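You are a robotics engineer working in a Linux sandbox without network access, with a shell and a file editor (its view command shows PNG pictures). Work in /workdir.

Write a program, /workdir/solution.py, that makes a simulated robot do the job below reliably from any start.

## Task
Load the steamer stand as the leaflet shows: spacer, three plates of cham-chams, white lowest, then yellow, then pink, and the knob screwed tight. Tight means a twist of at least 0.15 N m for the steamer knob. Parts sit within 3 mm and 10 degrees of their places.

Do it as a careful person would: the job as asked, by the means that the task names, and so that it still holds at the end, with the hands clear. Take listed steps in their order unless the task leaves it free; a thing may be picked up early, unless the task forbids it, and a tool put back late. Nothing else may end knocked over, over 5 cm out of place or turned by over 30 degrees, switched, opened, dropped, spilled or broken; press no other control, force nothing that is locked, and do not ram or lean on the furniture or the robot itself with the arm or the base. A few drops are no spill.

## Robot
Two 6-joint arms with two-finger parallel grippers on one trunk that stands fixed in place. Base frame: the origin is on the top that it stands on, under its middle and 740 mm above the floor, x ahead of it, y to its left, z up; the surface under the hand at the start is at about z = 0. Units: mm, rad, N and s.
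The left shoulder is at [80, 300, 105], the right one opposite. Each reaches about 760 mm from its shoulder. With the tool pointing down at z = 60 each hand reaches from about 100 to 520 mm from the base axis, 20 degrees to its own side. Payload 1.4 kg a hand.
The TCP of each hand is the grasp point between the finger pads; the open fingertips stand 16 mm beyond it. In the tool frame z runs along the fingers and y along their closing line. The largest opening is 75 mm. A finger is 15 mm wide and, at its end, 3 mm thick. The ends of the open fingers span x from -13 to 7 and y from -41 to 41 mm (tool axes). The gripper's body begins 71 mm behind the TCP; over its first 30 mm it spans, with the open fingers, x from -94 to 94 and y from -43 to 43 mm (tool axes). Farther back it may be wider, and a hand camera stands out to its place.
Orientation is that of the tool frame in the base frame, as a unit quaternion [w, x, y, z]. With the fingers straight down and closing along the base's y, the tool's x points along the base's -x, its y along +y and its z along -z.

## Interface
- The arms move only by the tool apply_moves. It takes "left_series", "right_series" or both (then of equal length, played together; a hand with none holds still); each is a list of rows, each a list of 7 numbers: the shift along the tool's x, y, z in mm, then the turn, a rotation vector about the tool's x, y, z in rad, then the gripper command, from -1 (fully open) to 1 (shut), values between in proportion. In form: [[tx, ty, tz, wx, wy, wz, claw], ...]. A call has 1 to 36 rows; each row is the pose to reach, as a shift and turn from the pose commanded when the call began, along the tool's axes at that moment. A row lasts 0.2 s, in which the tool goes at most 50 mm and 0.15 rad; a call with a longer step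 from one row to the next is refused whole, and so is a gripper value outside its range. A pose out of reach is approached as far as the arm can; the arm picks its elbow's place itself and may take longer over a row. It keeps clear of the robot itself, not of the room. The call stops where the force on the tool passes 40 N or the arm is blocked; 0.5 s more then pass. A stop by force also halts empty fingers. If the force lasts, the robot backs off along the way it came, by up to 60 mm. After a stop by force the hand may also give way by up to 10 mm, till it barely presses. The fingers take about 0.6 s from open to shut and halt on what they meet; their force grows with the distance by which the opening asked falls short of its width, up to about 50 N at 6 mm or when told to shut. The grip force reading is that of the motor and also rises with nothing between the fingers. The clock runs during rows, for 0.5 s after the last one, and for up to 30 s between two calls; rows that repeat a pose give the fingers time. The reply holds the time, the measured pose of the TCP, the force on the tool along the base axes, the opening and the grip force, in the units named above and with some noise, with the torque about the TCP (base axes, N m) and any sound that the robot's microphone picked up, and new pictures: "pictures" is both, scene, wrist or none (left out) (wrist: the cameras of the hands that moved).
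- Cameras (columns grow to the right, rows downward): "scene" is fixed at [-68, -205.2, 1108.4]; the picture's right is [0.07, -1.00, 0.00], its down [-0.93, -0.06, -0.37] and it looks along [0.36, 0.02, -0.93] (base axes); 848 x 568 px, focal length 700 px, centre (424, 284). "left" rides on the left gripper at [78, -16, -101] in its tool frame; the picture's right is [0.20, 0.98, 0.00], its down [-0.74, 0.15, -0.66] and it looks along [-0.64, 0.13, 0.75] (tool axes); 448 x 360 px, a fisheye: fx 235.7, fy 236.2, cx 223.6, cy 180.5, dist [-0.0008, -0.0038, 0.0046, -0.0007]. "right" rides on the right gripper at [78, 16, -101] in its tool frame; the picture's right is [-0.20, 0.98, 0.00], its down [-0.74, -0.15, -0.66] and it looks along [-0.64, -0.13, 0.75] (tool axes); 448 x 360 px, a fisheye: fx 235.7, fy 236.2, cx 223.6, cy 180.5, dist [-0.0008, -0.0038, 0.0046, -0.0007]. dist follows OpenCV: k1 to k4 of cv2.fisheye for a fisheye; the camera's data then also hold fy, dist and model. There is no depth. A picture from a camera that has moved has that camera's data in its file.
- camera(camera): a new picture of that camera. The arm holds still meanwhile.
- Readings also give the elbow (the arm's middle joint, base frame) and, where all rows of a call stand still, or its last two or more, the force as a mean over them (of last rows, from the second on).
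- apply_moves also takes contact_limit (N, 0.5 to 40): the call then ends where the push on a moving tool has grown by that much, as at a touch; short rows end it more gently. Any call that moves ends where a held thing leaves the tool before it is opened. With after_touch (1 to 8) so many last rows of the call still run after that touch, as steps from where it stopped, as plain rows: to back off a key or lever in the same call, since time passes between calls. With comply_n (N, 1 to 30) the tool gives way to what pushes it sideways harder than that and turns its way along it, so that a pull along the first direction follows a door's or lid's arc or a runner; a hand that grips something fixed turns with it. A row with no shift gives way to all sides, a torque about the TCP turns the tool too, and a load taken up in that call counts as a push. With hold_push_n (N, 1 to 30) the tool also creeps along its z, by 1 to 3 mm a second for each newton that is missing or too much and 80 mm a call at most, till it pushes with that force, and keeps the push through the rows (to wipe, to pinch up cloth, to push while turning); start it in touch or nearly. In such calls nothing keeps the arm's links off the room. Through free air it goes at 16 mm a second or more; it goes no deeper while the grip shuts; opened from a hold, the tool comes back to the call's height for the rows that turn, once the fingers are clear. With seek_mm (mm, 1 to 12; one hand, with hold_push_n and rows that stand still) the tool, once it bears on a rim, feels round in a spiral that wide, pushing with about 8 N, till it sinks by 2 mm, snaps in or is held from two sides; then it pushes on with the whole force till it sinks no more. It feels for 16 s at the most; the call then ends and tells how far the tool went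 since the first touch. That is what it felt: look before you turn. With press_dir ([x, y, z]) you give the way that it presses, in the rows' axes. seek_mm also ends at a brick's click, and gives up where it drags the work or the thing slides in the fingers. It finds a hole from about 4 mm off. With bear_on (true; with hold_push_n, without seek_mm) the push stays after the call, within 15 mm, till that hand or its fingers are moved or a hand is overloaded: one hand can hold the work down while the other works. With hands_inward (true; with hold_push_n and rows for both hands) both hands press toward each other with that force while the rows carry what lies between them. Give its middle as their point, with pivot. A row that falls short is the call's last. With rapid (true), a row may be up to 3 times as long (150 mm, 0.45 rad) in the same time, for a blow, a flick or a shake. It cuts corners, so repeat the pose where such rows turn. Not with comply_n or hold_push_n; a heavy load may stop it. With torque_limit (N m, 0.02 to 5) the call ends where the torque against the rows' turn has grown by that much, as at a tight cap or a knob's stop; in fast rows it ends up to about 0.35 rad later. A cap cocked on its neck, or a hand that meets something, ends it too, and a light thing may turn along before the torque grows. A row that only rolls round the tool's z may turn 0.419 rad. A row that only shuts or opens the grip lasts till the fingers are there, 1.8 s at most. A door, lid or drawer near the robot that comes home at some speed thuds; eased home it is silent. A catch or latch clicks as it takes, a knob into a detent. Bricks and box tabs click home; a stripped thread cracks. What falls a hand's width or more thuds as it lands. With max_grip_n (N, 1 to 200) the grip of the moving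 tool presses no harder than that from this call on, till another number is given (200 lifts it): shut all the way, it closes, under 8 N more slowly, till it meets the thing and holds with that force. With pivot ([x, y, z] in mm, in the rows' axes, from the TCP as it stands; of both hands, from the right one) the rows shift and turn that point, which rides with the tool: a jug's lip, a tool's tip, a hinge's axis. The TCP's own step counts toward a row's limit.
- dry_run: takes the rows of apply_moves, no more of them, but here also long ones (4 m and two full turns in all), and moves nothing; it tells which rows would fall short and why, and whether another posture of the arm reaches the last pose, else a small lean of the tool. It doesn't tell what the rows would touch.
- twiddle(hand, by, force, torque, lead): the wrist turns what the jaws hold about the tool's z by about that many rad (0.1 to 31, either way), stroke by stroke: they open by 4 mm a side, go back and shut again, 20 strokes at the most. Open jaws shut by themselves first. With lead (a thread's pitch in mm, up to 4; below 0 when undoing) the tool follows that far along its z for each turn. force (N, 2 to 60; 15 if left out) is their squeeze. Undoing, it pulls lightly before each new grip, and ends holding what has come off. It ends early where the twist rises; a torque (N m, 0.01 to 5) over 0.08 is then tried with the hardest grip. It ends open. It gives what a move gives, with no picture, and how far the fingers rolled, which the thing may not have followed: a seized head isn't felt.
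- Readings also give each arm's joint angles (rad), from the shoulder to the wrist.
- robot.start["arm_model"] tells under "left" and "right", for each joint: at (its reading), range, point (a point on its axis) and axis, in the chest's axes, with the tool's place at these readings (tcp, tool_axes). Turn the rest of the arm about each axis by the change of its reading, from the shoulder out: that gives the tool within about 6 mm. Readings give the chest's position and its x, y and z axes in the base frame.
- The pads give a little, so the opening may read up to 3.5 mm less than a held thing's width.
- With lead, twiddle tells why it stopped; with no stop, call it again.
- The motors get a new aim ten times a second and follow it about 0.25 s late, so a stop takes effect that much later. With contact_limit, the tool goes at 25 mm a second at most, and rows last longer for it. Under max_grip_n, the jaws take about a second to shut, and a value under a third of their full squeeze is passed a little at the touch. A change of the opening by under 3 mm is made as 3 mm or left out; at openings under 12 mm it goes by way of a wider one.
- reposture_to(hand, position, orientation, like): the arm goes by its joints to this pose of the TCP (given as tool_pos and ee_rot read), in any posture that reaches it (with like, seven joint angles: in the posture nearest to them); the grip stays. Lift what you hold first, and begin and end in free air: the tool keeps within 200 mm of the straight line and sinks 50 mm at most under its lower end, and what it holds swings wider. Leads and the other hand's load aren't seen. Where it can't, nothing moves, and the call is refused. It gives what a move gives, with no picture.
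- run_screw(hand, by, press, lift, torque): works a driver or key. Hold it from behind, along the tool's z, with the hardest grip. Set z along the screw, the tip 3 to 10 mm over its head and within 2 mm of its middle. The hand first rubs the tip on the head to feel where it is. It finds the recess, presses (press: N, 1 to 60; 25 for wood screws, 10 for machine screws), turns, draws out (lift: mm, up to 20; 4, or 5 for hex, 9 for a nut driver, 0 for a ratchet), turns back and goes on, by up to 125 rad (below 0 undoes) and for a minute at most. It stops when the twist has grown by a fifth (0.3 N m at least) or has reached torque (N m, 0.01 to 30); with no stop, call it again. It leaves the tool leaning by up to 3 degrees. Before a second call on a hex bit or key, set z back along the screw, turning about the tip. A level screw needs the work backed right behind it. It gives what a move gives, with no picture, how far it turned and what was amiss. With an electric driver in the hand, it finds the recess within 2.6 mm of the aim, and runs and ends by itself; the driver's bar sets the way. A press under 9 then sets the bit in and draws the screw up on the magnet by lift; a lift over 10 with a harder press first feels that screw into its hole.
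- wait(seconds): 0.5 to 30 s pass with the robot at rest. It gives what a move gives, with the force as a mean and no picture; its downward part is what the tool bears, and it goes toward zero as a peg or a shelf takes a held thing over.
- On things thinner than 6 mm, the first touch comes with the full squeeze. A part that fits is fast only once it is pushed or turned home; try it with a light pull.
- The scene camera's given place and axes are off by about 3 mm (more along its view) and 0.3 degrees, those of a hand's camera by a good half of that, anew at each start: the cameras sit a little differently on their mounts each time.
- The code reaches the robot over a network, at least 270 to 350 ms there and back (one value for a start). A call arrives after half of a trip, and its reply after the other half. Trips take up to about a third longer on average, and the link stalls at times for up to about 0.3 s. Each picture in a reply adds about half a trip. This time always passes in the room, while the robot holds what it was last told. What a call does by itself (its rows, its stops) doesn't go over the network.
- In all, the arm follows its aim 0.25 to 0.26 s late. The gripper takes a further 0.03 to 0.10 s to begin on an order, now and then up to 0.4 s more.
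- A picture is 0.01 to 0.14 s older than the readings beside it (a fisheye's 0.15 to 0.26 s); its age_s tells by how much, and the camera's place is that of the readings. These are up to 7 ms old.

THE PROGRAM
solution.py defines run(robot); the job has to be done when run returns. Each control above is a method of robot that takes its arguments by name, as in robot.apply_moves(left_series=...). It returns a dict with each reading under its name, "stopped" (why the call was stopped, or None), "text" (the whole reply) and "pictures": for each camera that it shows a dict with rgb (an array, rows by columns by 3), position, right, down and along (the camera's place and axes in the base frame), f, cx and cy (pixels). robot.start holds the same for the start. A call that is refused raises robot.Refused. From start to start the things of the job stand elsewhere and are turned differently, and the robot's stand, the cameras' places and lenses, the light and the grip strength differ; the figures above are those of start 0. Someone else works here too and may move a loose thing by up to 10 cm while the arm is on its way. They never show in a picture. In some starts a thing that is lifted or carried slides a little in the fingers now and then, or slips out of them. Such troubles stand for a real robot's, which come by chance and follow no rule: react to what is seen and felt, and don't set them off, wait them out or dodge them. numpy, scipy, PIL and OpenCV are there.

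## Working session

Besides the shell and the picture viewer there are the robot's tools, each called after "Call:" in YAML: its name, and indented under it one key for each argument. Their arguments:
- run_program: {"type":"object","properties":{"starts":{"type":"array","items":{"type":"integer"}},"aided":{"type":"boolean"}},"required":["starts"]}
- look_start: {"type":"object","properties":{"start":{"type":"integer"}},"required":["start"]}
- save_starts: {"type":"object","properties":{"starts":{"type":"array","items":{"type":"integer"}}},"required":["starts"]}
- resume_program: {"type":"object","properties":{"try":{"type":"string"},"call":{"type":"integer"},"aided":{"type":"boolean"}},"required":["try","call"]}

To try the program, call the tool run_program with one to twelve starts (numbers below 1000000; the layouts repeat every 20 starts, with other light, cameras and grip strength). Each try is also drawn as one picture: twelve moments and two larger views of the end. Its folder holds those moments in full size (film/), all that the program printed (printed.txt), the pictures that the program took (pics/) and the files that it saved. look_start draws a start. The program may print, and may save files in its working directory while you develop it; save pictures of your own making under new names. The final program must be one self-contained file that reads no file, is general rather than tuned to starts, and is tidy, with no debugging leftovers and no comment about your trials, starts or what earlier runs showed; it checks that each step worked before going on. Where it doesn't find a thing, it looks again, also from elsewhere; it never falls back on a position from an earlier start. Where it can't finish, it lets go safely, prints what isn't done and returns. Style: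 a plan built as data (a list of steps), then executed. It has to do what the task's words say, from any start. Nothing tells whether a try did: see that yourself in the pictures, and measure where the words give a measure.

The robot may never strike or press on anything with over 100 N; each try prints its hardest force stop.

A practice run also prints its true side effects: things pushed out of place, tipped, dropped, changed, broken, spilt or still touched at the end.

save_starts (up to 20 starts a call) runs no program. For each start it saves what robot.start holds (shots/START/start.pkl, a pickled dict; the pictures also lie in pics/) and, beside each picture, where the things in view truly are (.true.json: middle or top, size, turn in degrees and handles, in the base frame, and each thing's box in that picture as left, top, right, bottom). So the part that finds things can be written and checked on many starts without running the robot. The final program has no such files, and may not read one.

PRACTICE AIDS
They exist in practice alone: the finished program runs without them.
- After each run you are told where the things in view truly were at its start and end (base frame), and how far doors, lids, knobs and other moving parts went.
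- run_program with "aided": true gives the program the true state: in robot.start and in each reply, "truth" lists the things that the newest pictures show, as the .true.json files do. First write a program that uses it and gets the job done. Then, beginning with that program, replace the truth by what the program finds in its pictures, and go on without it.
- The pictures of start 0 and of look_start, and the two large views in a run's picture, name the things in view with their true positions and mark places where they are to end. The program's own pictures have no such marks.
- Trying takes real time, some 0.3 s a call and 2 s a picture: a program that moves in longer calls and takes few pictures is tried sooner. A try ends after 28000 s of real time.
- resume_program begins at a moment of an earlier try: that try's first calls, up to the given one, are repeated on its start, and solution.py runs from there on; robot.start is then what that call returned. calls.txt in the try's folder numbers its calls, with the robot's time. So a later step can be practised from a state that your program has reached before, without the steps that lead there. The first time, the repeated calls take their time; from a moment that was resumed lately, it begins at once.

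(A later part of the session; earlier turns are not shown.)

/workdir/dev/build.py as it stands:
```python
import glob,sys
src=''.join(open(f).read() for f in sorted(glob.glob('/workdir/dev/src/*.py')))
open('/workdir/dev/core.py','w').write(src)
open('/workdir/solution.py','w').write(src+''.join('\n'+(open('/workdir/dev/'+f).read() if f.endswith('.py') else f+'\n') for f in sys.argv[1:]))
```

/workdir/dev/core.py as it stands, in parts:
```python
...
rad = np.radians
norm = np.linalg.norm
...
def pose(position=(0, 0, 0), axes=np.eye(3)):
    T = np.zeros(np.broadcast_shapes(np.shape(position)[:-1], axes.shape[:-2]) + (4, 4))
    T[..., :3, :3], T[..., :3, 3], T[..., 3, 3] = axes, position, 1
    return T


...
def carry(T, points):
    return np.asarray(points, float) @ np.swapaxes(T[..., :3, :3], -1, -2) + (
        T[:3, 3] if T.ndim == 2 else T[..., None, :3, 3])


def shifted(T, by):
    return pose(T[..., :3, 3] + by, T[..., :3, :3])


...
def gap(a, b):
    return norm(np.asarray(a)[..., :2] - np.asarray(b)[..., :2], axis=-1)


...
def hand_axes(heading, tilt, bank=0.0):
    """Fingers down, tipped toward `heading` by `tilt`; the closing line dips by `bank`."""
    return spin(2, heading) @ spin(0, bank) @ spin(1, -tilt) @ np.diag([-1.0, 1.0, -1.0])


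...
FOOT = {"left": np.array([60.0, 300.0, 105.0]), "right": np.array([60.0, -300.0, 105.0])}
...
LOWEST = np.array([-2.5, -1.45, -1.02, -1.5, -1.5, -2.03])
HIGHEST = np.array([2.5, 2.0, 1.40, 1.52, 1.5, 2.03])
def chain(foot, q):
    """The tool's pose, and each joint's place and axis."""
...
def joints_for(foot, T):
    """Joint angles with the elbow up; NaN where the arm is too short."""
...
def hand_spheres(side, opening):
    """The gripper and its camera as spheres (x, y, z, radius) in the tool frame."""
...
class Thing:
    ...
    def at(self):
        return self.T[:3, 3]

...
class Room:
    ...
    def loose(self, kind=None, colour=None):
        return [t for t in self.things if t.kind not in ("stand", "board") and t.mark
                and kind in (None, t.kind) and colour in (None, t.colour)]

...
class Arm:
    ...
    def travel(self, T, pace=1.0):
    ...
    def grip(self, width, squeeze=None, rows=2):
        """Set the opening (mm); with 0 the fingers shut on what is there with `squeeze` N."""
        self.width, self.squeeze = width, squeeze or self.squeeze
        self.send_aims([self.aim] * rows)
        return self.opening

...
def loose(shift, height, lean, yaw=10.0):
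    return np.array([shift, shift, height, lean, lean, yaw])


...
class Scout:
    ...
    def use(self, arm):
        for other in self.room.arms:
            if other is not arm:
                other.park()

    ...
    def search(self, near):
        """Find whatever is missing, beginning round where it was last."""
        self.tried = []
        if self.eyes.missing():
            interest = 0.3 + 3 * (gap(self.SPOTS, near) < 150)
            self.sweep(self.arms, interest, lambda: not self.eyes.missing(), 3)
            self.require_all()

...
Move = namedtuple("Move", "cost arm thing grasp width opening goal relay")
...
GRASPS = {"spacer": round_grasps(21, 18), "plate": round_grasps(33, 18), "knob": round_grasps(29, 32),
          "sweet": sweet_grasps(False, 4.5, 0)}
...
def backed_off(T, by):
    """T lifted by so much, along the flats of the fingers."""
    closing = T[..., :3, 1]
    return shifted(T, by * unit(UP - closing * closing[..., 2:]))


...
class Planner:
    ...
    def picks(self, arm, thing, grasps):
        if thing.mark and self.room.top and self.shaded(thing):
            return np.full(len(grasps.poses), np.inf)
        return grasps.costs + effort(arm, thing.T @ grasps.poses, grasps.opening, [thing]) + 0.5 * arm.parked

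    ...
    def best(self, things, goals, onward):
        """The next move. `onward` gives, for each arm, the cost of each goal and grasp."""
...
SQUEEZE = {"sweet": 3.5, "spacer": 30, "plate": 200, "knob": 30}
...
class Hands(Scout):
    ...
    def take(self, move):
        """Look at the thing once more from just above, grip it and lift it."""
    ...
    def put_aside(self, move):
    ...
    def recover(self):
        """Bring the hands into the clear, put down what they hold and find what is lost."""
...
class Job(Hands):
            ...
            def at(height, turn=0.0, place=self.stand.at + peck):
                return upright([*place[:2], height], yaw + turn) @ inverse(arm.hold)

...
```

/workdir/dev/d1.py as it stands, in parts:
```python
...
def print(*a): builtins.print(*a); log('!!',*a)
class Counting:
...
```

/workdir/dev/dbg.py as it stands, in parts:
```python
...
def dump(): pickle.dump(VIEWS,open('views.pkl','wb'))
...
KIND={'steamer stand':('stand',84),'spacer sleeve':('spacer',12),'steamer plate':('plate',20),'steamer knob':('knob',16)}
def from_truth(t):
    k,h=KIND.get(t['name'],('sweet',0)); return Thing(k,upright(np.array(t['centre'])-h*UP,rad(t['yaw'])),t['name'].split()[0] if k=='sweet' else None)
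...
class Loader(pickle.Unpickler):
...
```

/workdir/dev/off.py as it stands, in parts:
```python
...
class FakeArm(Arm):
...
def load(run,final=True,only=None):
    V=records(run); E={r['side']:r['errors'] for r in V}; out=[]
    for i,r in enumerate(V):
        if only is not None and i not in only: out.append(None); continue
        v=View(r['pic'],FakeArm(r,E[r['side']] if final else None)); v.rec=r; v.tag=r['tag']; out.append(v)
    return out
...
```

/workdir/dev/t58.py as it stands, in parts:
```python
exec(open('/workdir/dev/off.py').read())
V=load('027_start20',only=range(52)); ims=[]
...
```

```bash
cd /workdir/dev; cat > t59.py <<'E'
exec(open('/workdir/dev/off.py').read())
import re,collections
D=pickle.load(open('/workdir/runs/028_start21/probe.pkl','rb')); foot=pose(FOOT['left'])
print(collections.Counter(re.sub(r'[\d\.]+','',t.split('(')[-1])[:60] for T,t in D))
good,bad=[],[]
for T,t in D:
    m=re.search(r'\(row (\d+): the arm would meet the robot',t)
    if t.startswith('every'): good+=list(T[7:])
    elif m: k=int(m[1])-1; good+=list(T[7:k]); bad.append(T[k])
good,bad=np.array(good),np.array(bad); print(len(good),len(bad))
H=hand_spheres('left',75)
def seg(P,a,b):
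    t=np.clip(((P-a[:,None])*(b-a)[:,None]).sum(-1)/((b-a)**2).sum(-1)[:,None],0,1); return norm(P-a[:,None]-t[...,None]*(b-a)[:,None],axis=-1)
def feats(T):
    q=joints_for(foot,T); _,pl,_=chain(foot,q); P=carry(T,H[:,:3])
    up=seg(P,pl[:,1],pl[:,2])-H[:,3]; post=seg(P,pl[:,0]*(1,1,0),pl[:,0])-H[:,3]; trunk=np.hypot(P[...,0],P[...,1])-H[:,3]
    return np.c_[up.min(1),post.min(1),trunk.min(1),up.argmin(1),post.argmin(1)],q
fb,qb=feats(bad); fg,qg=feats(good)
for f,T,q in sorted(zip(fb,bad,qb),key=lambda x:-min(x[0][:2]))[:45]: print(f[:3].round(),H[int(f[3])].round(),H[int(f[4])].round(),T[:3,3].round(),np.degrees(q).round())
print(np.sort(fg[:,0])[:10],np.sort(fg[:,1])[:10])
E
python3 t59.py
```

```text
Counter({'every row is in reach': 133, "row : the arm would meet the robot's body; short by  mm and ": 123, ' is at the shoulder); short by  mm and  rad; another posture': 3, ' is at the shoulder); short by  mm and  rad; no clear postur': 1})
4250 123
[241. 273. -12.] [  85.  -17. -109.   23.] [ -5.  50. -42.  17.] [ 67. -30.  52.] [-89.  14.  14.  55.  12. -52.]
[239. 266.  -9.] [ -44.    0. -166.   37.] [ -5.  50. -42.  17.] [104. -27.  77.] [-89.   9.  16.  55.  26. -59.]
[239. 269.  -4.] [ -44.    0. -166.   37.] [ -5.  50. -42.  17.] [ 49. -29.  84.] [-94.  11.  11.  60.  18. -57.]
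[239. 271.  -6.] [ -44.    0. -166.   37.] [ -5.  50. -42.  17.] [ 96. -28.  51.] [-79.  19.   9.  62.   3. -59.]
[237. 272.  -2.] [ -44.    0. -166.   37.] [ -5.  50. -42.  17.] [ 69. -29.  72.] [-87.  16.   7.  64.  11. -57.]
[234. 260. -12.] [ -44.    0. -166.   37.] [ -5. -50. -42.  17.] [ 22. -28.  76.] [-88.  10.  16.  60. -32.  80.]
[234. 260.   9.] [ -5.  50. -42.  17.] [ -5.  50. -42.  17.] [ 33. -29.  68.] [-79.  14.  17.  58. -18. -73.]
[234. 264. -19.] [ -5. -50. -42.  17.] [ -5. -50. -42.  17.] [ 29. -28.  62.] [-101.   16.   11.   64.   -3.   76.]
[233. 263.  10.] [ -5. -50. -42.  17.] [ -5. -50. -42.  17.] [ 92. -28.  77.] [-86.  13.  10.  65. -11.  77.]
[232. 257.  -7.] [  85.  -17. -109.   23.] [  85.  -17. -109.   23.] [ 23. -28.  48.] [-89.  12.  18.  53. -28.  67.]
[231. 262.   8.] [-25.  50. -42.  17.] [-25.  50. -42.  17.] [ 14. -27.  78.] [-88.  14.  11.  66.  -4. -85.]
[230. 265. -13.] [ -5. -50. -42.  17.] [ -5. -50. -42.  17.] [ 46. -25.  57.] [-86.  19.   8.  67. -28.  74.]
[230. 276.  -3.] [  85.  -17. -109.   23.] [ -5.  50. -42.  17.] [ 56. -30.  44.] [-79.  27.   3.  68. -11. -53.]
[230. 252.  34.] [ -44.    0. -166.   37.] [-63.  50. -42.  17.] [ 62. -32.  35.] [-74.  13.  27.  47. -17. -90.]
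[229. 252.   8.] [ -44.    0. -166.   37.] [  85.  -17. -109.   23.] [125. -23.  15.] [-86.   6.  36.  27.  27. -50.]
[229. 261.   2.] [-25.  50. -42.  17.] [-25.  50. -42.  17.] [ -2. -24.  87.] [-88.  14.  10.  67. -12. -83.]
[227. 270. -16.] [ -5. -50. -42.  17.] [ -5. -50. -42.  17.] [ 16. -27. 127.] [-96.  10.   2.  72. -18.  73.]
[226. 250.  12.] [  85.  -17. -109.   23.] [  85.  -17. -109.   23.] [ 89. -29.  22.] [-85.  13.  23.  42.  11. -42.]
[226. 275.   7.] [ -5.  50. -42.  17.] [ -5.  50. -42.  17.] [ 21. -27. 115.] [-92.  16.  -2.  74.   4. -56.]
[225. 269.  -8.] [  85.  -17. -109.   23.] [ -5. -50. -42.  17.] [ 35. -27. 122.] [-89.  11.   2.  72. -24.  69.]
[224. 267. -12.] [  85.  -17. -109.   23.] [ -5. -50. -42.  17.] [ 39. -28.  77.] [-101.   17.    6.   67.    0.   65.]
[220. 267.  14.] [  85.  -17. -109.   23.] [ -5. -50. -42.  17.] [116. -26.  40.] [-94.  21.  13.  58.  14.  62.]
[219. 269. -17.] [-44. -50. -42.  17.] [ -5. -50. -42.  17.] [ 20. -28. 121.] [-94.  14.  -1.  80. -21.  96.]
[218. 270.  12.] [ -5.  50. -42.  17.] [ -5.  50. -42.  17.] [ 34. -26. 122.] [-88.  15.  -2.  77.   2. -69.]
[218. 277.  10.] [ -5.  50. -42.  17.] [ -5.  50. -42.  17.] [ 37. -29. 141.] [-90.  14.  -6.  79.   6. -68.]
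[218. 268.  -7.] [  85.  -17. -109.   23.] [  85.  -17. -109.   23.] [ 69. -30.  51.] [-94.  18.  10.  61.  -2.  59.]
[213. 270.  13.] [ -5.  50. -42.  17.] [ -5.  50. -42.  17.] [ -4. -21.  97.] [-84.  26.  -2.  79. -23. -53.]
[206. 272. -11.] [  85.  -17. -109.   23.] [ -5. -50. -42.  17.] [ 63. -27. 127.] [-98.  16.  -4.  78.   3.  62.]
[202. 227.  28.] [  85.  -17. -109.   23.] [  85.  -17. -109.   23.] [ 78. -17.  28.] [-86.  11.  24.  44.   7. -33.]
[201. 224. -15.] [  85.  -17. -109.   23.] [  85.  -17. -109.   23.] [ 36. -29. 173.] [-102.  -12.   21.   44.   23.  -27.]
[196. 281.   3.] [  85.  -17. -109.   23.] [  85.  -17. -109.   23.] [ 10. -26.  93.] [-94.  21.  -4.  73.  -1. -37.]
[195. 273.  -8.] [  85.  -17. -109.   23.] [  85.  -17. -109.   23.] [ 51. -30.  30.] [-85.  31.  -0.  67.  -5. -31.]
[194. 213.  -8.] [  85.  -17. -109.   23.] [  85.  -17. -109.   23.] [ 46. -30.  68.] [-97.  -2.  32.  33.  16. -28.]
[189. 222.  -7.] [  85.  -17. -109.   23.] [  85.  -17. -109.   23.] [ 20. -30.  35.] [-97.  16.  17.  47.   4. -17.]
[188. 266.  10.] [  85.  -17. -109.   23.] [ -5. -50. -42.  17.] [115. -19. 121.] [-97.  19.  -0.  77.  22.  55.]
[182. 270.   7.] [  85.  -17. -109.   23.] [  85.  -17. -109.   23.] [106. -25.  34.] [-100.   32.    5.   67.   25.   45.]
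[180. 273.   5.] [  85.  -17. -109.   23.] [ -5. -50. -42.  17.] [106. -22. 126.] [-96.  21.  -6.  81.  16.  52.]
[180. 220.  -2.] [  85.  -17. -109.   23.] [  85.  -17. -109.   23.] [ 43. -33. 122.] [-95.   3.  12.  54.   8. -15.]
[178. 214.  23.] [  85.  -17. -109.   23.] [  85.  -17. -109.   23.] [ 61. -33.  44.] [-90.  15.  16.  49.   2.  -9.]
[174. 208.   3.] [  85.  -17. -109.   23.] [  85.  -17. -109.   23.] [ 20. -31.  36.] [-97.  15.  17.  47.   0.  -2.]
[173. 230.  11.] [  85.  -17. -109.   23.] [  85.  -17. -109.   23.] [ 70. -32.  72.] [-90.  17.   6.  62.  -5.  30.]
[171. 190.  25.] [  85.  -17. -109.   23.] [  85.  -17. -109.   23.] [ 83. -41.  42.] [-84.   2.  34.  25.  -7.   8.]
[168. 250.  -7.] [  85.  -17. -109.   23.] [  85.  -17. -109.   23.] [-20. -20. 132.] [-105.   14.   -4.   73.   -6.   35.]
[165. 194.  -1.] [  85.  -17. -109.   23.] [  85.  -17. -109.   23.] [ 53. -32.  94.] [-90.   2.  20.  45.  -3.   5.]
[161. 284. -12.] [  85.  -17. -109.   23.] [ -5. -50. -42.  17.] [-10. -21. 110.] [-113.   27.  -11.   84.   11.   43.]
[31.94 32.28 33.64 33.98 34.38 34.89 35.86 36.7  37.07 37.3 ] [41.45 49.55 53.15 53.38 53.97 54.11 54.76 55.45 55.64 55.79]
```

```bash
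cd /workdir/dev; cat >> t59.py <<'E'
print('----'); own=fb[:,2]>70
for f,T,q in sorted(zip(fb[own],bad[own],qb[own]),key=lambda x:-min(x[0][:2])): print(f[:3].round(),H[int(f[3])].round(),T[:3,3].round(),np.degrees(q).round())
print(np.sort(fb[~own,2]).round()); print(np.sort(fg[:,2])[:40].round())
E
python3 t59.py | sed -n '/----/,$p'
```

```text
----
[102. 106. 109.] [-63. -50. -42.  17.] [191. 150.  44.] [-87. -14.  57.  51.  31.  82.]
[83. 90. 81.] [ -5. -50. -42.  17.] [116. 154.  20.] [-98. -12.  54.  55.  13.  61.]
[ 71.  83. 375.] [ -5.  50. -42.  17.] [190. 383.  54.] [ 80.  -2.  51.  66. -31. -48.]
[ 71.  87. 392.] [ -5.  50. -42.  17.] [ 90. 447.  40.] [ 76. -30.  55.  57.  16. -63.]
[ 70.  74. 373.] [ -5. -50. -42.  17.] [141. 418.  16.] [ 67. -29.  60.  56. -24.  84.]
[ 67.  86. 352.] [  85.  -17. -109.   23.] [127. 394.  52.] [ 71.  -8.  44.  70.  -6. -20.]
[ 64.  70. 369.] [ -5. -50. -42.  17.] [106. 422.  21.] [ 39. -13.  55.  58.  12.  49.]
[ 64.  69. 218.] [  85.  -17. -109.   23.] [239. 165.  27.] [-38. -36.  68.  18.   1.  -1.]
[ 59.  72. 139.] [ -5.  50. -42.  17.] [106. 174.  33.] [-71. -33.  58.  58.  13. -60.]
[ 58.  76. 379.] [ -5.  50. -42.  17.] [ 88. 436.  70.] [118.  -8.  46.  73. -21. -44.]
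[ 58.  82. 135.] [  85.  -17. -109.   23.] [142. 209.  53.] [-69. -14.  47.  68.   7.  32.]
[ 56.  76. 380.] [-25. -50. -42.  17.] [ 82. 442.  62.] [ 61. -28.  50.  68.   3.  77.]
[ 55.  71. 163.] [ -8.  28. -72.  21.] [179. 229.  27.] [-60. -43.  66.  55.  37. -70.]
[ 54.  65. 153.] [ -5. -50. -42.  17.] [149. 214.  30.] [-65. -23.  56.  60.   4.  50.]
[ 54.  80. 135.] [  85.  -17. -109.   23.] [132. 199.  70.] [-66. -24.  46.  69.   0.  33.]
[ 55.  53. 166.] [-31.  28. -72.  21.] [179. 266.  16.] [ -47.  -26.   62.   66.   36. -109.]
[ 52.  54. 141.] [ -8.  28. -72.  21.] [173. 243.  28.] [ -63.  -28.   61.   68.   40. -107.]
[ 51.  62. 198.] [ -5.  50. -42.  17.] [130. 186.  55.] [ -6.  -9.  55.  68. -28. -47.]
[ 51.  63. 329.] [ -8.  28. -72.  21.] [138. 403.  35.] [ 36. -39.  61.  61.  26. -72.]
[ 51.  53. 270.] [-25. -50. -42.  17.] [179. 358.  40.] [-23. -23.  61.  63.  23.  63.]
[ 51.  66. 304.] [ -5.  50. -42.  17.] [168. 373.  41.] [ 28. -36.  57.  61.  19. -68.]
[ 48.  55. 252.] [-25. -50. -42.  17.] [185. 298.  22.] [-15. -32.  61.  62.  -5.  86.]
[ 48.  62. 246.] [ -5. -50. -42.  17.] [177. 298.  40.] [-29. -19.  53.  65.   8.  43.]
[ 47.  56. 178.] [-63.  50. -42.  17.] [149. 180.  51.] [-14. -32.  60.  64. -19. -85.]
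[ 46.  65. 130.] [-44.  50. -42.  17.] [122. 175.  61.] [-30. -29.  54.  68. -12. -75.]
[ 46.  60. 323.] [ -5.  50. -42.  17.] [150. 397.  57.] [  12.  -33.   56.   73.   41. -100.]
[ 45.  56. 333.] [  85.  -17. -109.   23.] [146. 370.  46.] [ 30. -33.  55.  63.  -3.  38.]
[ 45.  64. 138.] [ -5.  50. -42.  17.] [101. 177.  63.] [-77. -36.  52.  68.  18. -71.]
[ 45.  62. 351.] [-63. -50. -42.  17.] [129. 435.  64.] [ 28. -31.  55.  67.  15.  86.]
[ 45.  51. 144.] [ -8.  28. -72.  21.] [139. 205.  28.] [ -89.  -33.   64.   67.   41. -101.]
[ 44.  62. 326.] [ -5. -50. -42.  17.] [172. 361.  49.] [ 35. -36.  56.  65. -19.  72.]
[ 43.  63. 233.] [ 4. 40.  0.  3.] [156. 291. 108.] [ 14. -27.  40.  82.  -3. -31.]
[ 42.  53. 332.] [  85.  -17. -109.   23.] [133. 411.  66.] [ 95. -49.  61.  67. -43.  74.]
[ 42.  61. 284.] [-63. -50. -42.  17.] [204. 354.  88.] [-16. -33.  51.  73.  18.  88.]
[ 42.  60. 239.] [ -5. -50. -42.  17.] [161. 286.  53.] [-23. -30.  53.  67.   0.  35.]
[ 41.  57. 345.] [  1.  44. -18.   9.] [117. 391. 111.] [ 52. -40.  42.  83.  18. -78.]
[ 41.  54. 294.] [  1.  44. -18.   9.] [ 66. 381. 102.] [ 82. -52.  48.  79.  11. -35.]
[ 41.  44. 237.] [ -5.  50. -42.  17.] [129. 249.  46.] [  2.  -2.  50.  72. -13. -21.]
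[ 40.  56. 221.] [ -5.  50. -42.  17.] [160. 306.  50.] [ 10. -39.  56.  66.   5. -37.]
[ 39.  56. 142.] [ -2.  47. -30.  13.] [103. 197. 102.] [-67. -38.  44.  81.  14. -75.]
[ 39.  56. 134.] [-63.  50. -42.  17.] [125. 174.  58.] [-29. -33.  56.  68. -13. -86.]
[ 39.  59. 355.] [-63.  50. -42.  17.] [169. 386.  69.] [ 69. -33.  53.  71.  -9. -85.]
[ 39.  57. 336.] [  85.  -17. -109.   23.] [190. 417.  22.] [ 42. -16.  51.  46.   0.  -3.]
[ 38.  56. 343.] [-44.  50. -42.  17.] [183. 362.  68.] [ 67. -31.  55.  71. -17. -75.]
[ 38.  57. 225.] [  85.  -17. -109.   23.] [235. 182.  86.] [-34. -43.  56.  37.   1.  -1.]
[ 38.  48. 287.] [  85.  -17. -109.   23.] [258. 249.  46.] [ -6. -44.  66.  29. -14.  17.]
[ 37.  53. 322.] [ -5. -50. -42.  17.] [165. 359.  88.] [ 54. -37.  48.  80. -31.  92.]
[ 37.  54. 276.] [  85.  -17. -109.   23.] [216. 271. 133.] [ -1. -48.  44.  62. -15.  23.]
[ 37.  65. 210.] [  85.  -17. -109.   23.] [176. 238.  59.] [-36. -20.  47.  65.   0.  24.]
[ 36.  51. 275.] [  85.  -17. -109.   23.] [230. 254.  42.] [ -6. -37.  60.  43. -18.  35.]
[ 36.  56. 325.] [-25.  50. -42.  17.] [179. 337.  54.] [ 28. -34.  54.  70.   7. -88.]
[ 36.  53. 244.] [  85.  -17. -109.   23.] [243. 234.  61.] [-23. -41.  59.  39.   7. -10.]
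[ 35.  52. 173.] [-63.  50. -42.  17.] [141. 186. 111.] [-13. -36.  47.  81. -18. -83.]
[ 34.  53. 191.] [  85.  -17. -109.   23.] [186. 183.  31.] [-44. -16.  49.  50.  -1.   9.]
[ 34.  54. 225.] [  85.  -17. -109.   23.] [134. 306.  79.] [  4. -53.  53.  75.   5. -19.]
[ 33.  62. 206.] [  85.  -17. -109.   23.] [170. 227. 107.] [-32. -40.  44.  69.  -7.  23.]
[ 33.  50. 190.] [ -5. -50. -42.  17.] [156. 262.  99.] [-55. -29.  45.  81.   8.  49.]
[ 33.  48. 238.] [ -5. -50. -42.  17.] [160. 315.  55.] [-38.  -5.  51.  73.  19.  30.]
[ 33.  52. 249.] [-63.  50. -42.  17.] [186. 241.  86.] [  0. -36.  49.  76.  -5. -98.]
[ 32.  49. 322.] [-25.  50. -42.  17.] [175. 317. 102.] [ 68. -13.  49.  84. -27. -38.]
[ 32.  49. 303.] [-20. -44. -18.   9.] [130. 374. 107.] [ 27. -40.  44.  85.  -4.  82.]
[ 32.  51. 166.] [ -2. -47. -30.  13.] [148. 250.  90.] [-65. -22.  45.  80.  11.  38.]
[ 32.  48. 348.] [-44.  50. -42.  17.] [145. 382.  98.] [101. -18.  50.  82. -25. -45.]
[ 32.  50. 336.] [ -5. -50. -42.  17.] [108. 394.  94.] [ 15. -13.  46.  82.  19.  35.]
[ 31.  48. 150.] [ -5. -50. -42.  17.] [148. 246. 103.] [-77. -25.  46.  84.  15.  46.]
[ 30.  61. 308.] [  85.  -17. -109.   23.] [196. 336.  97.] [ 14. -33.  44.  66.  -4.  15.]
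[ 30.  49. 151.] [ -5. -50. -42.  17.] [133. 212.  74.] [-68. -34.  50.  74.  -2.  65.]
[ 30.  70. 139.] [  85.  -17. -109.   23.] [127. 194.  52.] [-60.  -9.  43.  67.   1.   4.]
[ 46.  30. 244.] [ -5.  50. -42.  17.] [120. 260.  22.] [ 11.  -0.  56.  65. -12. -20.]
[ 29.  47. 269.] [-63.  50. -42.  17.] [176. 259. 106.] [ 24. -36.  48.  83. -15. -75.]
[ 29.  46. 119.] [ -5. -50. -42.  17.] [ 91. 192.  76.] [-96. -36.  50.  76.  -0.  73.]
[ 26.  85. 115.] [  85.  -17. -109.   23.] [ 71. 211.  91.] [-81. -23.  43.  79.  -0.  -3.]
[-19. -17. -16. -15. -14. -13. -12. -12. -12. -12. -11.  -9.  -8.  -8.  -8.  -7.  -7.  -7.  -7.  -6.  -4.  -3.  -3.  -2.  -2.  -1.  -1.   2.   3.   3.   3.   5.   6.   7.   7.   8.   8.   9.  10.
  10.  10.  11.  12.  12.  12.  13.  14.  23.  25.  28.  34.]
[-13.  -8.  -8.  -6.  -5.  -5.  -5.  -2.  -2.   0.   1.   1.   2.   4.   5.   5.   6.   7.   8.   9.  11.  11.  12.  13.  14.  14.  16.  16.  16.  17.  17.  17.  19.  19.  19.  20.  21.  21.  21.
  22.]
```

```bash
cd /workdir/dev; cat > t60.py <<'E'
exec(open('/workdir/dev/t59.py').read().split('for f,T,q in sorted')[0])
from scipy.optimize import minimize
own=fb[:,2]>70; bad=bad[own]; good=good[fg[:,2]>60]
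ks=[int(re.search(r'\(row (\d+)',t)[1]) for T,t in D if 'body' in t]; print(np.bincount(ks))
def F(T):
    q=joints_for(foot,T); _,pl,_=chain(foot,q)
    pts={'wrist':pl[:,4],'w3':pl[:,3],'tcp':T[:,:3,3],'mid':carry(T,[(0,0,-71)])[:,0],'mot':carry(T,[(-44,0,-100)])[:,0],'cam':carry(T,[(85,-17,-109)])[:,0]}
    return {k+s:seg(v[:,None],a,b)[:,0] for k,v in pts.items() for s,(a,b) in {'U':(pl[:,1],pl[:,2]),'P':(pl[:,0]*(1,1,0),pl[:,0])}.items()},q
B,qb=F(bad); G,qg=F(good)
for k in B: print(k,'good min',np.sort(G[k])[[0,3,10]].round(),'bad below',(B[k]<G[k].min()+8).sum(),'of',len(bad))
import matplotlib; matplotlib.use('Agg'); import matplotlib.pyplot as plt
f,ax=plt.subplots(1,3,figsize=(15,5))
for a,(x,y) in zip(ax,(('midU','camU'),('tcpU','motU'))): a.plot(G[x],G[y],'g.',ms=2); a.plot(B[x],B[y],'r.'); a.set_xlabel(x); a.set_ylabel(y); a.axis([30,200,30,200])
ax[2].plot(*np.degrees(qg[:,2:4].T),'g.',ms=2); ax[2].plot(*np.degrees(qb[:,2:4].T),'r.'); plt.tight_layout(); plt.savefig('v/a.png',dpi=80)
E
python3 t60.py
```

```text
Counter({'every row is in reach': 133, "row : the arm would meet the robot's body; short by  mm and ": 123, ' is at the shoulder); short by  mm and  rad; another posture': 3, ' is at the shoulder); short by  mm and  rad; no clear postur': 1})
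4250 123
[ 0  0  0  0  0  0 13 19 17  1  0  0  1  0  0  0  0  0  0  0  1  1  1  1  7  8 14  7 11  3  9  9]
wristU good min [122. 131. 139.] bad below 6 of 72
wristP good min [139. 147. 156.] bad below 5 of 72
w3U good min [152. 156. 164.] bad below 3 of 72
w3P good min [176. 181. 192.] bad below 3 of 72
tcpU good min [61. 71. 82.] bad below 2 of 72
tcpP good min [78. 86. 99.] bad below 4 of 72
midU good min [65. 84. 94.] bad below 1 of 72
midP good min [ 81. 101. 109.] bad below 1 of 72
motU good min [107. 114. 120.] bad below 13 of 72
motP good min [124. 132. 139.] bad below 13 of 72
camU good min [55. 57. 60.] bad below 13 of 72
camP good min [73. 77. 81.] bad below 9 of 72Traceback (most recent call last):
  File "/workdir/dev/t60.py", line 11, in <module>
    import matplotlib; matplotlib.use('Agg'); import matplotlib.pyplot as plt
    ^^^^^^^^^^^^^^^^^
ModuleNotFoundError: No module named 'matplotlib'
```

```bash
cd /workdir/dev; cat > x9.py <<'E'
def run(robot):
    robot=Counting(robot,151); job=Loader(open('/workdir/runs/027_start23/state4.pkl','rb')).load(); room=job.room
    for a in room.arms: a.robot=robot
    G=GRASPS['sweet']; bank=np.degrees(np.arcsin(G.poses[:,2,1])).round()
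    trials={'white':[(3.5,8),(4.5,8),(4.5,0)],'yellow':[(5.5,8),(5.5,0),(5.5,16)],'pink':[(6.5,0),(7.5,0),(7.5,8)]}
    for c,L in trials.items():
        for t,(f,b) in zip([t for t in room.loose('sweet',c) if not t.askew],L):
            C=[(job.planner.picks(a,t,G)+100*(np.abs(bank)!=b),a) for a in room.arms]; cost,a=min(C,key=lambda x:x[0].min()); SQUEEZE['sweet']=f
            m=Move(0,a,t,G.poses[cost.argmin()],*G[2:],t.T.copy(),True)
            try:
                _g=a.grip; R=[]
                def g(*x,**k): r=_g(*x,**k); R.append((r,a.reply[a.side+'_gripper_force'])); return r
                a.grip=g; job.take(m); a.grip=_g; rd=lambda:(a.opening,a.reply[a.side+'_gripper_force'])
                R=R[-1:]+[rd()]; a.grip(0,f,4); R.append(rd()); a.grip(0,f+.1,4); R.append(rd())
                a.travel(shifted(a.T,(0,0,90))); R.append(rd()); job.put_aside(m); builtins.print(c,f,b,a.side,R)
            except Setback as e: builtins.print(c,f,b,e); job.recover()
E
python3 build.py dbg.py d1.py x9.py
```

```text
(no output)
```

Call:
resume_program:
  try: "027_start23"
  call: 151
  aided: true

```text
start 23: the program crashed; ended at 386 s after 7 calls; force stops 0; side effects: none; picture: runs/029_start23/film.png
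truly, at the start (base frame, mm): steamer stand middle [406.0, 89.0, 84.0], turned -91.0 degrees; spacer sleeve middle [348.0, -40.0, 12.0], turned 124.0 degrees; steamer plate middle [330.0, 280.0, 20.0], turned -86.0 degrees; white cham-cham middle [269.0, -16.0, 10.0], turned -64.0 degrees; white cham-cham middle [194.0, -185.0, 10.0], turned -60.0 degrees; white cham-cham middle [429.0, -77.0, 22.0], turned 52.0 degrees; white cham-cham middle [407.0, -331.0, 12.0], turned -87.0 degrees; steamer plate middle [356.0, 497.0, 20.0], turned 50.0 degrees; yellow cham-cham middle [503.0, -77.0, 10.0], turned -32.0 degrees; yellow cham-cham middle [283.0, -217.0, 22.0], turned 93.0 degrees; yellow cham-cham middle [193.0, -28.0, 10.0], turned 177.0 degrees; yellow cham-cham middle [151.0, -97.0, 10.0], turned 55.0 degrees; steamer plate middle [613.0, 262.0, 20.0], turned 103.0 degrees; pink cham-cham middle [359.0, -138.0, 22.0], turned 85.0 degrees; pink cham-cham middle [347.0, -200.0, 22.0], turned 153.0 degrees; pink cham-cham middle [497.0, -172.0, 17.0], turned 6.0 degrees
truly, at the end (base frame, mm): steamer stand middle [406.0, 89.0, 84.0], turned -91.0 degrees; steamer plate middle [330.0, 280.0, 20.0], turned -86.0 degrees; white cham-cham middle [269.0, -16.0, 10.0], turned -64.0 degrees; white cham-cham middle [194.0, -185.0, 10.0], turned -60.0 degrees; white cham-cham middle [429.0, -77.0, 22.0], turned 52.0 degrees; white cham-cham middle [407.0, -331.0, 12.0], turned -87.0 degrees; steamer plate middle [406.0, 89.0, 55.0], turned 97.0 degrees; yellow cham-cham middle [414.0, -156.0, 22.0], turned -75.0 degrees; yellow cham-cham middle [283.0, -217.0, 22.0], turned 93.0 degrees; yellow cham-cham middle [193.0, -28.0, 10.0], turned 177.0 degrees; yellow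 cham-cham middle [151.0, -97.0, 10.0], turned 55.0 degrees; steamer plate middle [613.0, 262.0, 20.0], turned 103.0 degrees; pink cham-cham middle [359.0, -138.0, 22.0], turned 85.0 degrees; pink cham-cham middle [347.0, -200.0, 22.0], turned 153.0 degrees; pink cham-cham middle [497.0, -172.0, 17.0], turned 6.0 degrees; pink cham-cham middle [345.0, -276.0, 22.0], turned 156.0 degrees
white 3.5 8 the left arm was held up on its way
Traceback (most recent call last):
  File "solution.py", line 2252, in run
    a.grip=g; job.take(m); a.grip=_g; rd=lambda:(a.opening,a.reply[a.side+'_gripper_force'])
              ~~~~~~~~^^^
  File "solution.py", line 2186, in g
    x=before and before(s,*a); r=f(s,*a,**k); after and after(s,x,r,*a); return r
                                 ~^^^^^^^^^^
  File "solution.py", line 1808, in take
    arm.grip(move.opening)
    ~~~~~~~~^^^^^^^^^^^^^^
  File "solution.py", line 2251, in g
    def g(*x,**k): r=_g(*x,**k); R.append((r,a.reply[a.side+'_gripper_force'])); return r
                     ~~^^^^^^^^
  File "solution.py", line 2251, in g
    def g(*x,**k): r=_g(*x,**k); R.append((r,a.reply[a.side+'_gripper_force'])); return r
                     ~~^^^^^^^^
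  File "solution.py", line 2251, in g
    def g(*x,**k): r=_g(*x,**k); R.append((r,a.reply[a.side+'_gripper_force'])); return r
                     ~~^^^^^^^^
RecursionError: maximum recursion depth exceeded
```

```bash
cd /workdir/dev; grep -A1 "out of reach" ../runs/029_start23/log.txt | cut -c1-250; head -1 ../runs/029_start23/log.txt; cat > t61.py <<'E'
exec(open('/workdir/dev/t59.py').read().split('for f,T,q in sorted')[0])
import json,glob
ALL={}
for s in range(20):
    T={}
    for f in glob.glob('/workdir/shots/%d/**/*.true.json'%s,recursive=True):
        j=json.load(open(f)); j=j if isinstance(j,list) else j.get('things',j)
        for t in j: T[(t['name'],tuple(t['centre']))]=t
    ALL[s]=list(T.values())
pickle.dump(ALL,open('alltruth.pkl','wb'))
for s,L in ALL.items():
    for t in L:
        if not(t['name'] in KIND or 'cham-cham' in t['name']): continue
        th=from_truth(t); side=min(FOOT,key=lambda k:gap(th.at,FOOT[k])); d=gap(th.at,FOOT[side])
        if d>150 or th.kind=='stand': continue
        foot=pose(FOOT[side]); H=hand_spheres(side,50); G=GRASPS[th.kind]; best=np.full(len(G.poses),999.)
        for lift in (0,45):
            T=backed_off(th.T@G.poses,lift); q=joints_for(foot,T); ok=np.nan_to_num(np.minimum(q-LOWEST,HIGHEST-q).min(1),nan=-1)>0.04
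            f=feats(T)[0]; best=np.minimum(best,np.where(ok,np.nan_to_num(f[:,0]),-1))
        k=best.argmax(); a=FakeArm.__new__(FakeArm); a.side=side
        print(s,th,th.at[:2],'d%.0f'%d,'best %.0f'%best[k],hb(a,th.T@G.poses[k]),'n>60',(best>60).sum())
for p,t in (((170,0,290),50),((140,0,300),45),((180,0,330),60)):
    q=joints_for(pose(FOOT['left']),pose(FOOT['left']+p,hand_axes(0,rad(t)))); print(np.degrees(q).round(),chain(pose(FOOT['left']),q)[1][2:5].round().tolist())
E
python3 t61.py 2>&1 | grep -v Warn
```

```text
   [152] left hand out of reach, approached as far as the arm can: row 18 (row 18: the arm would meet the other arm; short by 16.0 mm and 0.017 rad)
[155 v0 t380] take left white cham-cham at [269. -16.  10.] [  0. -37. -20. -47.] h-8 t-0 b8 -> [269. -16.  10.] h-8 t-0 b8 w24 cost 0.0 RELAY
[151 v0 t0] take left white cham-cham at [ 195. -185.   10.] [  0. -15. -25. -39.] h14 t16 b-8 -> [ 195. -185.   10.] h14 t16 b-8 w24 cost 0.0 RELAY
Counter({'every row is in reach': 133, "row : the arm would meet the robot's body; short by  mm and ": 123, ' is at the shoulder); short by  mm and  rad; another posture': 3, ' is at the shoulder); short by  mm and  rad; no clear postur': 1})
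4250 123
1 spacer [145. 312.] d86 best 53 h44 t-45 b0 n>60 0
12 pink cham-cham [159. 229.] d122 best 69 h3 t-31 b16 n>60 2
13 pink cham-cham [ 169. -207.] d143 best 103 h-76 t-31 b-16 n>60 59
16 spacer [130. 242.] d91 best 57 h47 t-45 b0 n>60 0
16 white cham-cham [173. 328.] d116 best 76 h-47 t-31 b-16 n>60 8
19 spacer [156. 203.] d136 best 93 h53 t-35 b0 n>60 133
19 white cham-cham [199. 283.] d140 best 93 h16 t-31 b16 n>60 12
19 yellow cham-cham [142. 334.] d89 best 50 h83 t-31 b16 n>60 0
[  0. -22. -32.  94.   0.  -0.] [[-20.0, 300.0, 349.0], [74.0, 300.0, 583.0], [131.0, 300.0, 536.0]]
[  0. -16. -49. 109.   0.  -0.] [[9.0, 300.0, 359.0], [61.0, 300.0, 606.0], [113.0, 300.0, 554.0]]
[  0. -21. -39.  90.   0.  -0.] [[-16.0, 300.0, 351.0], [54.0, 300.0, 593.0], [118.0, 300.0, 556.0]]
```

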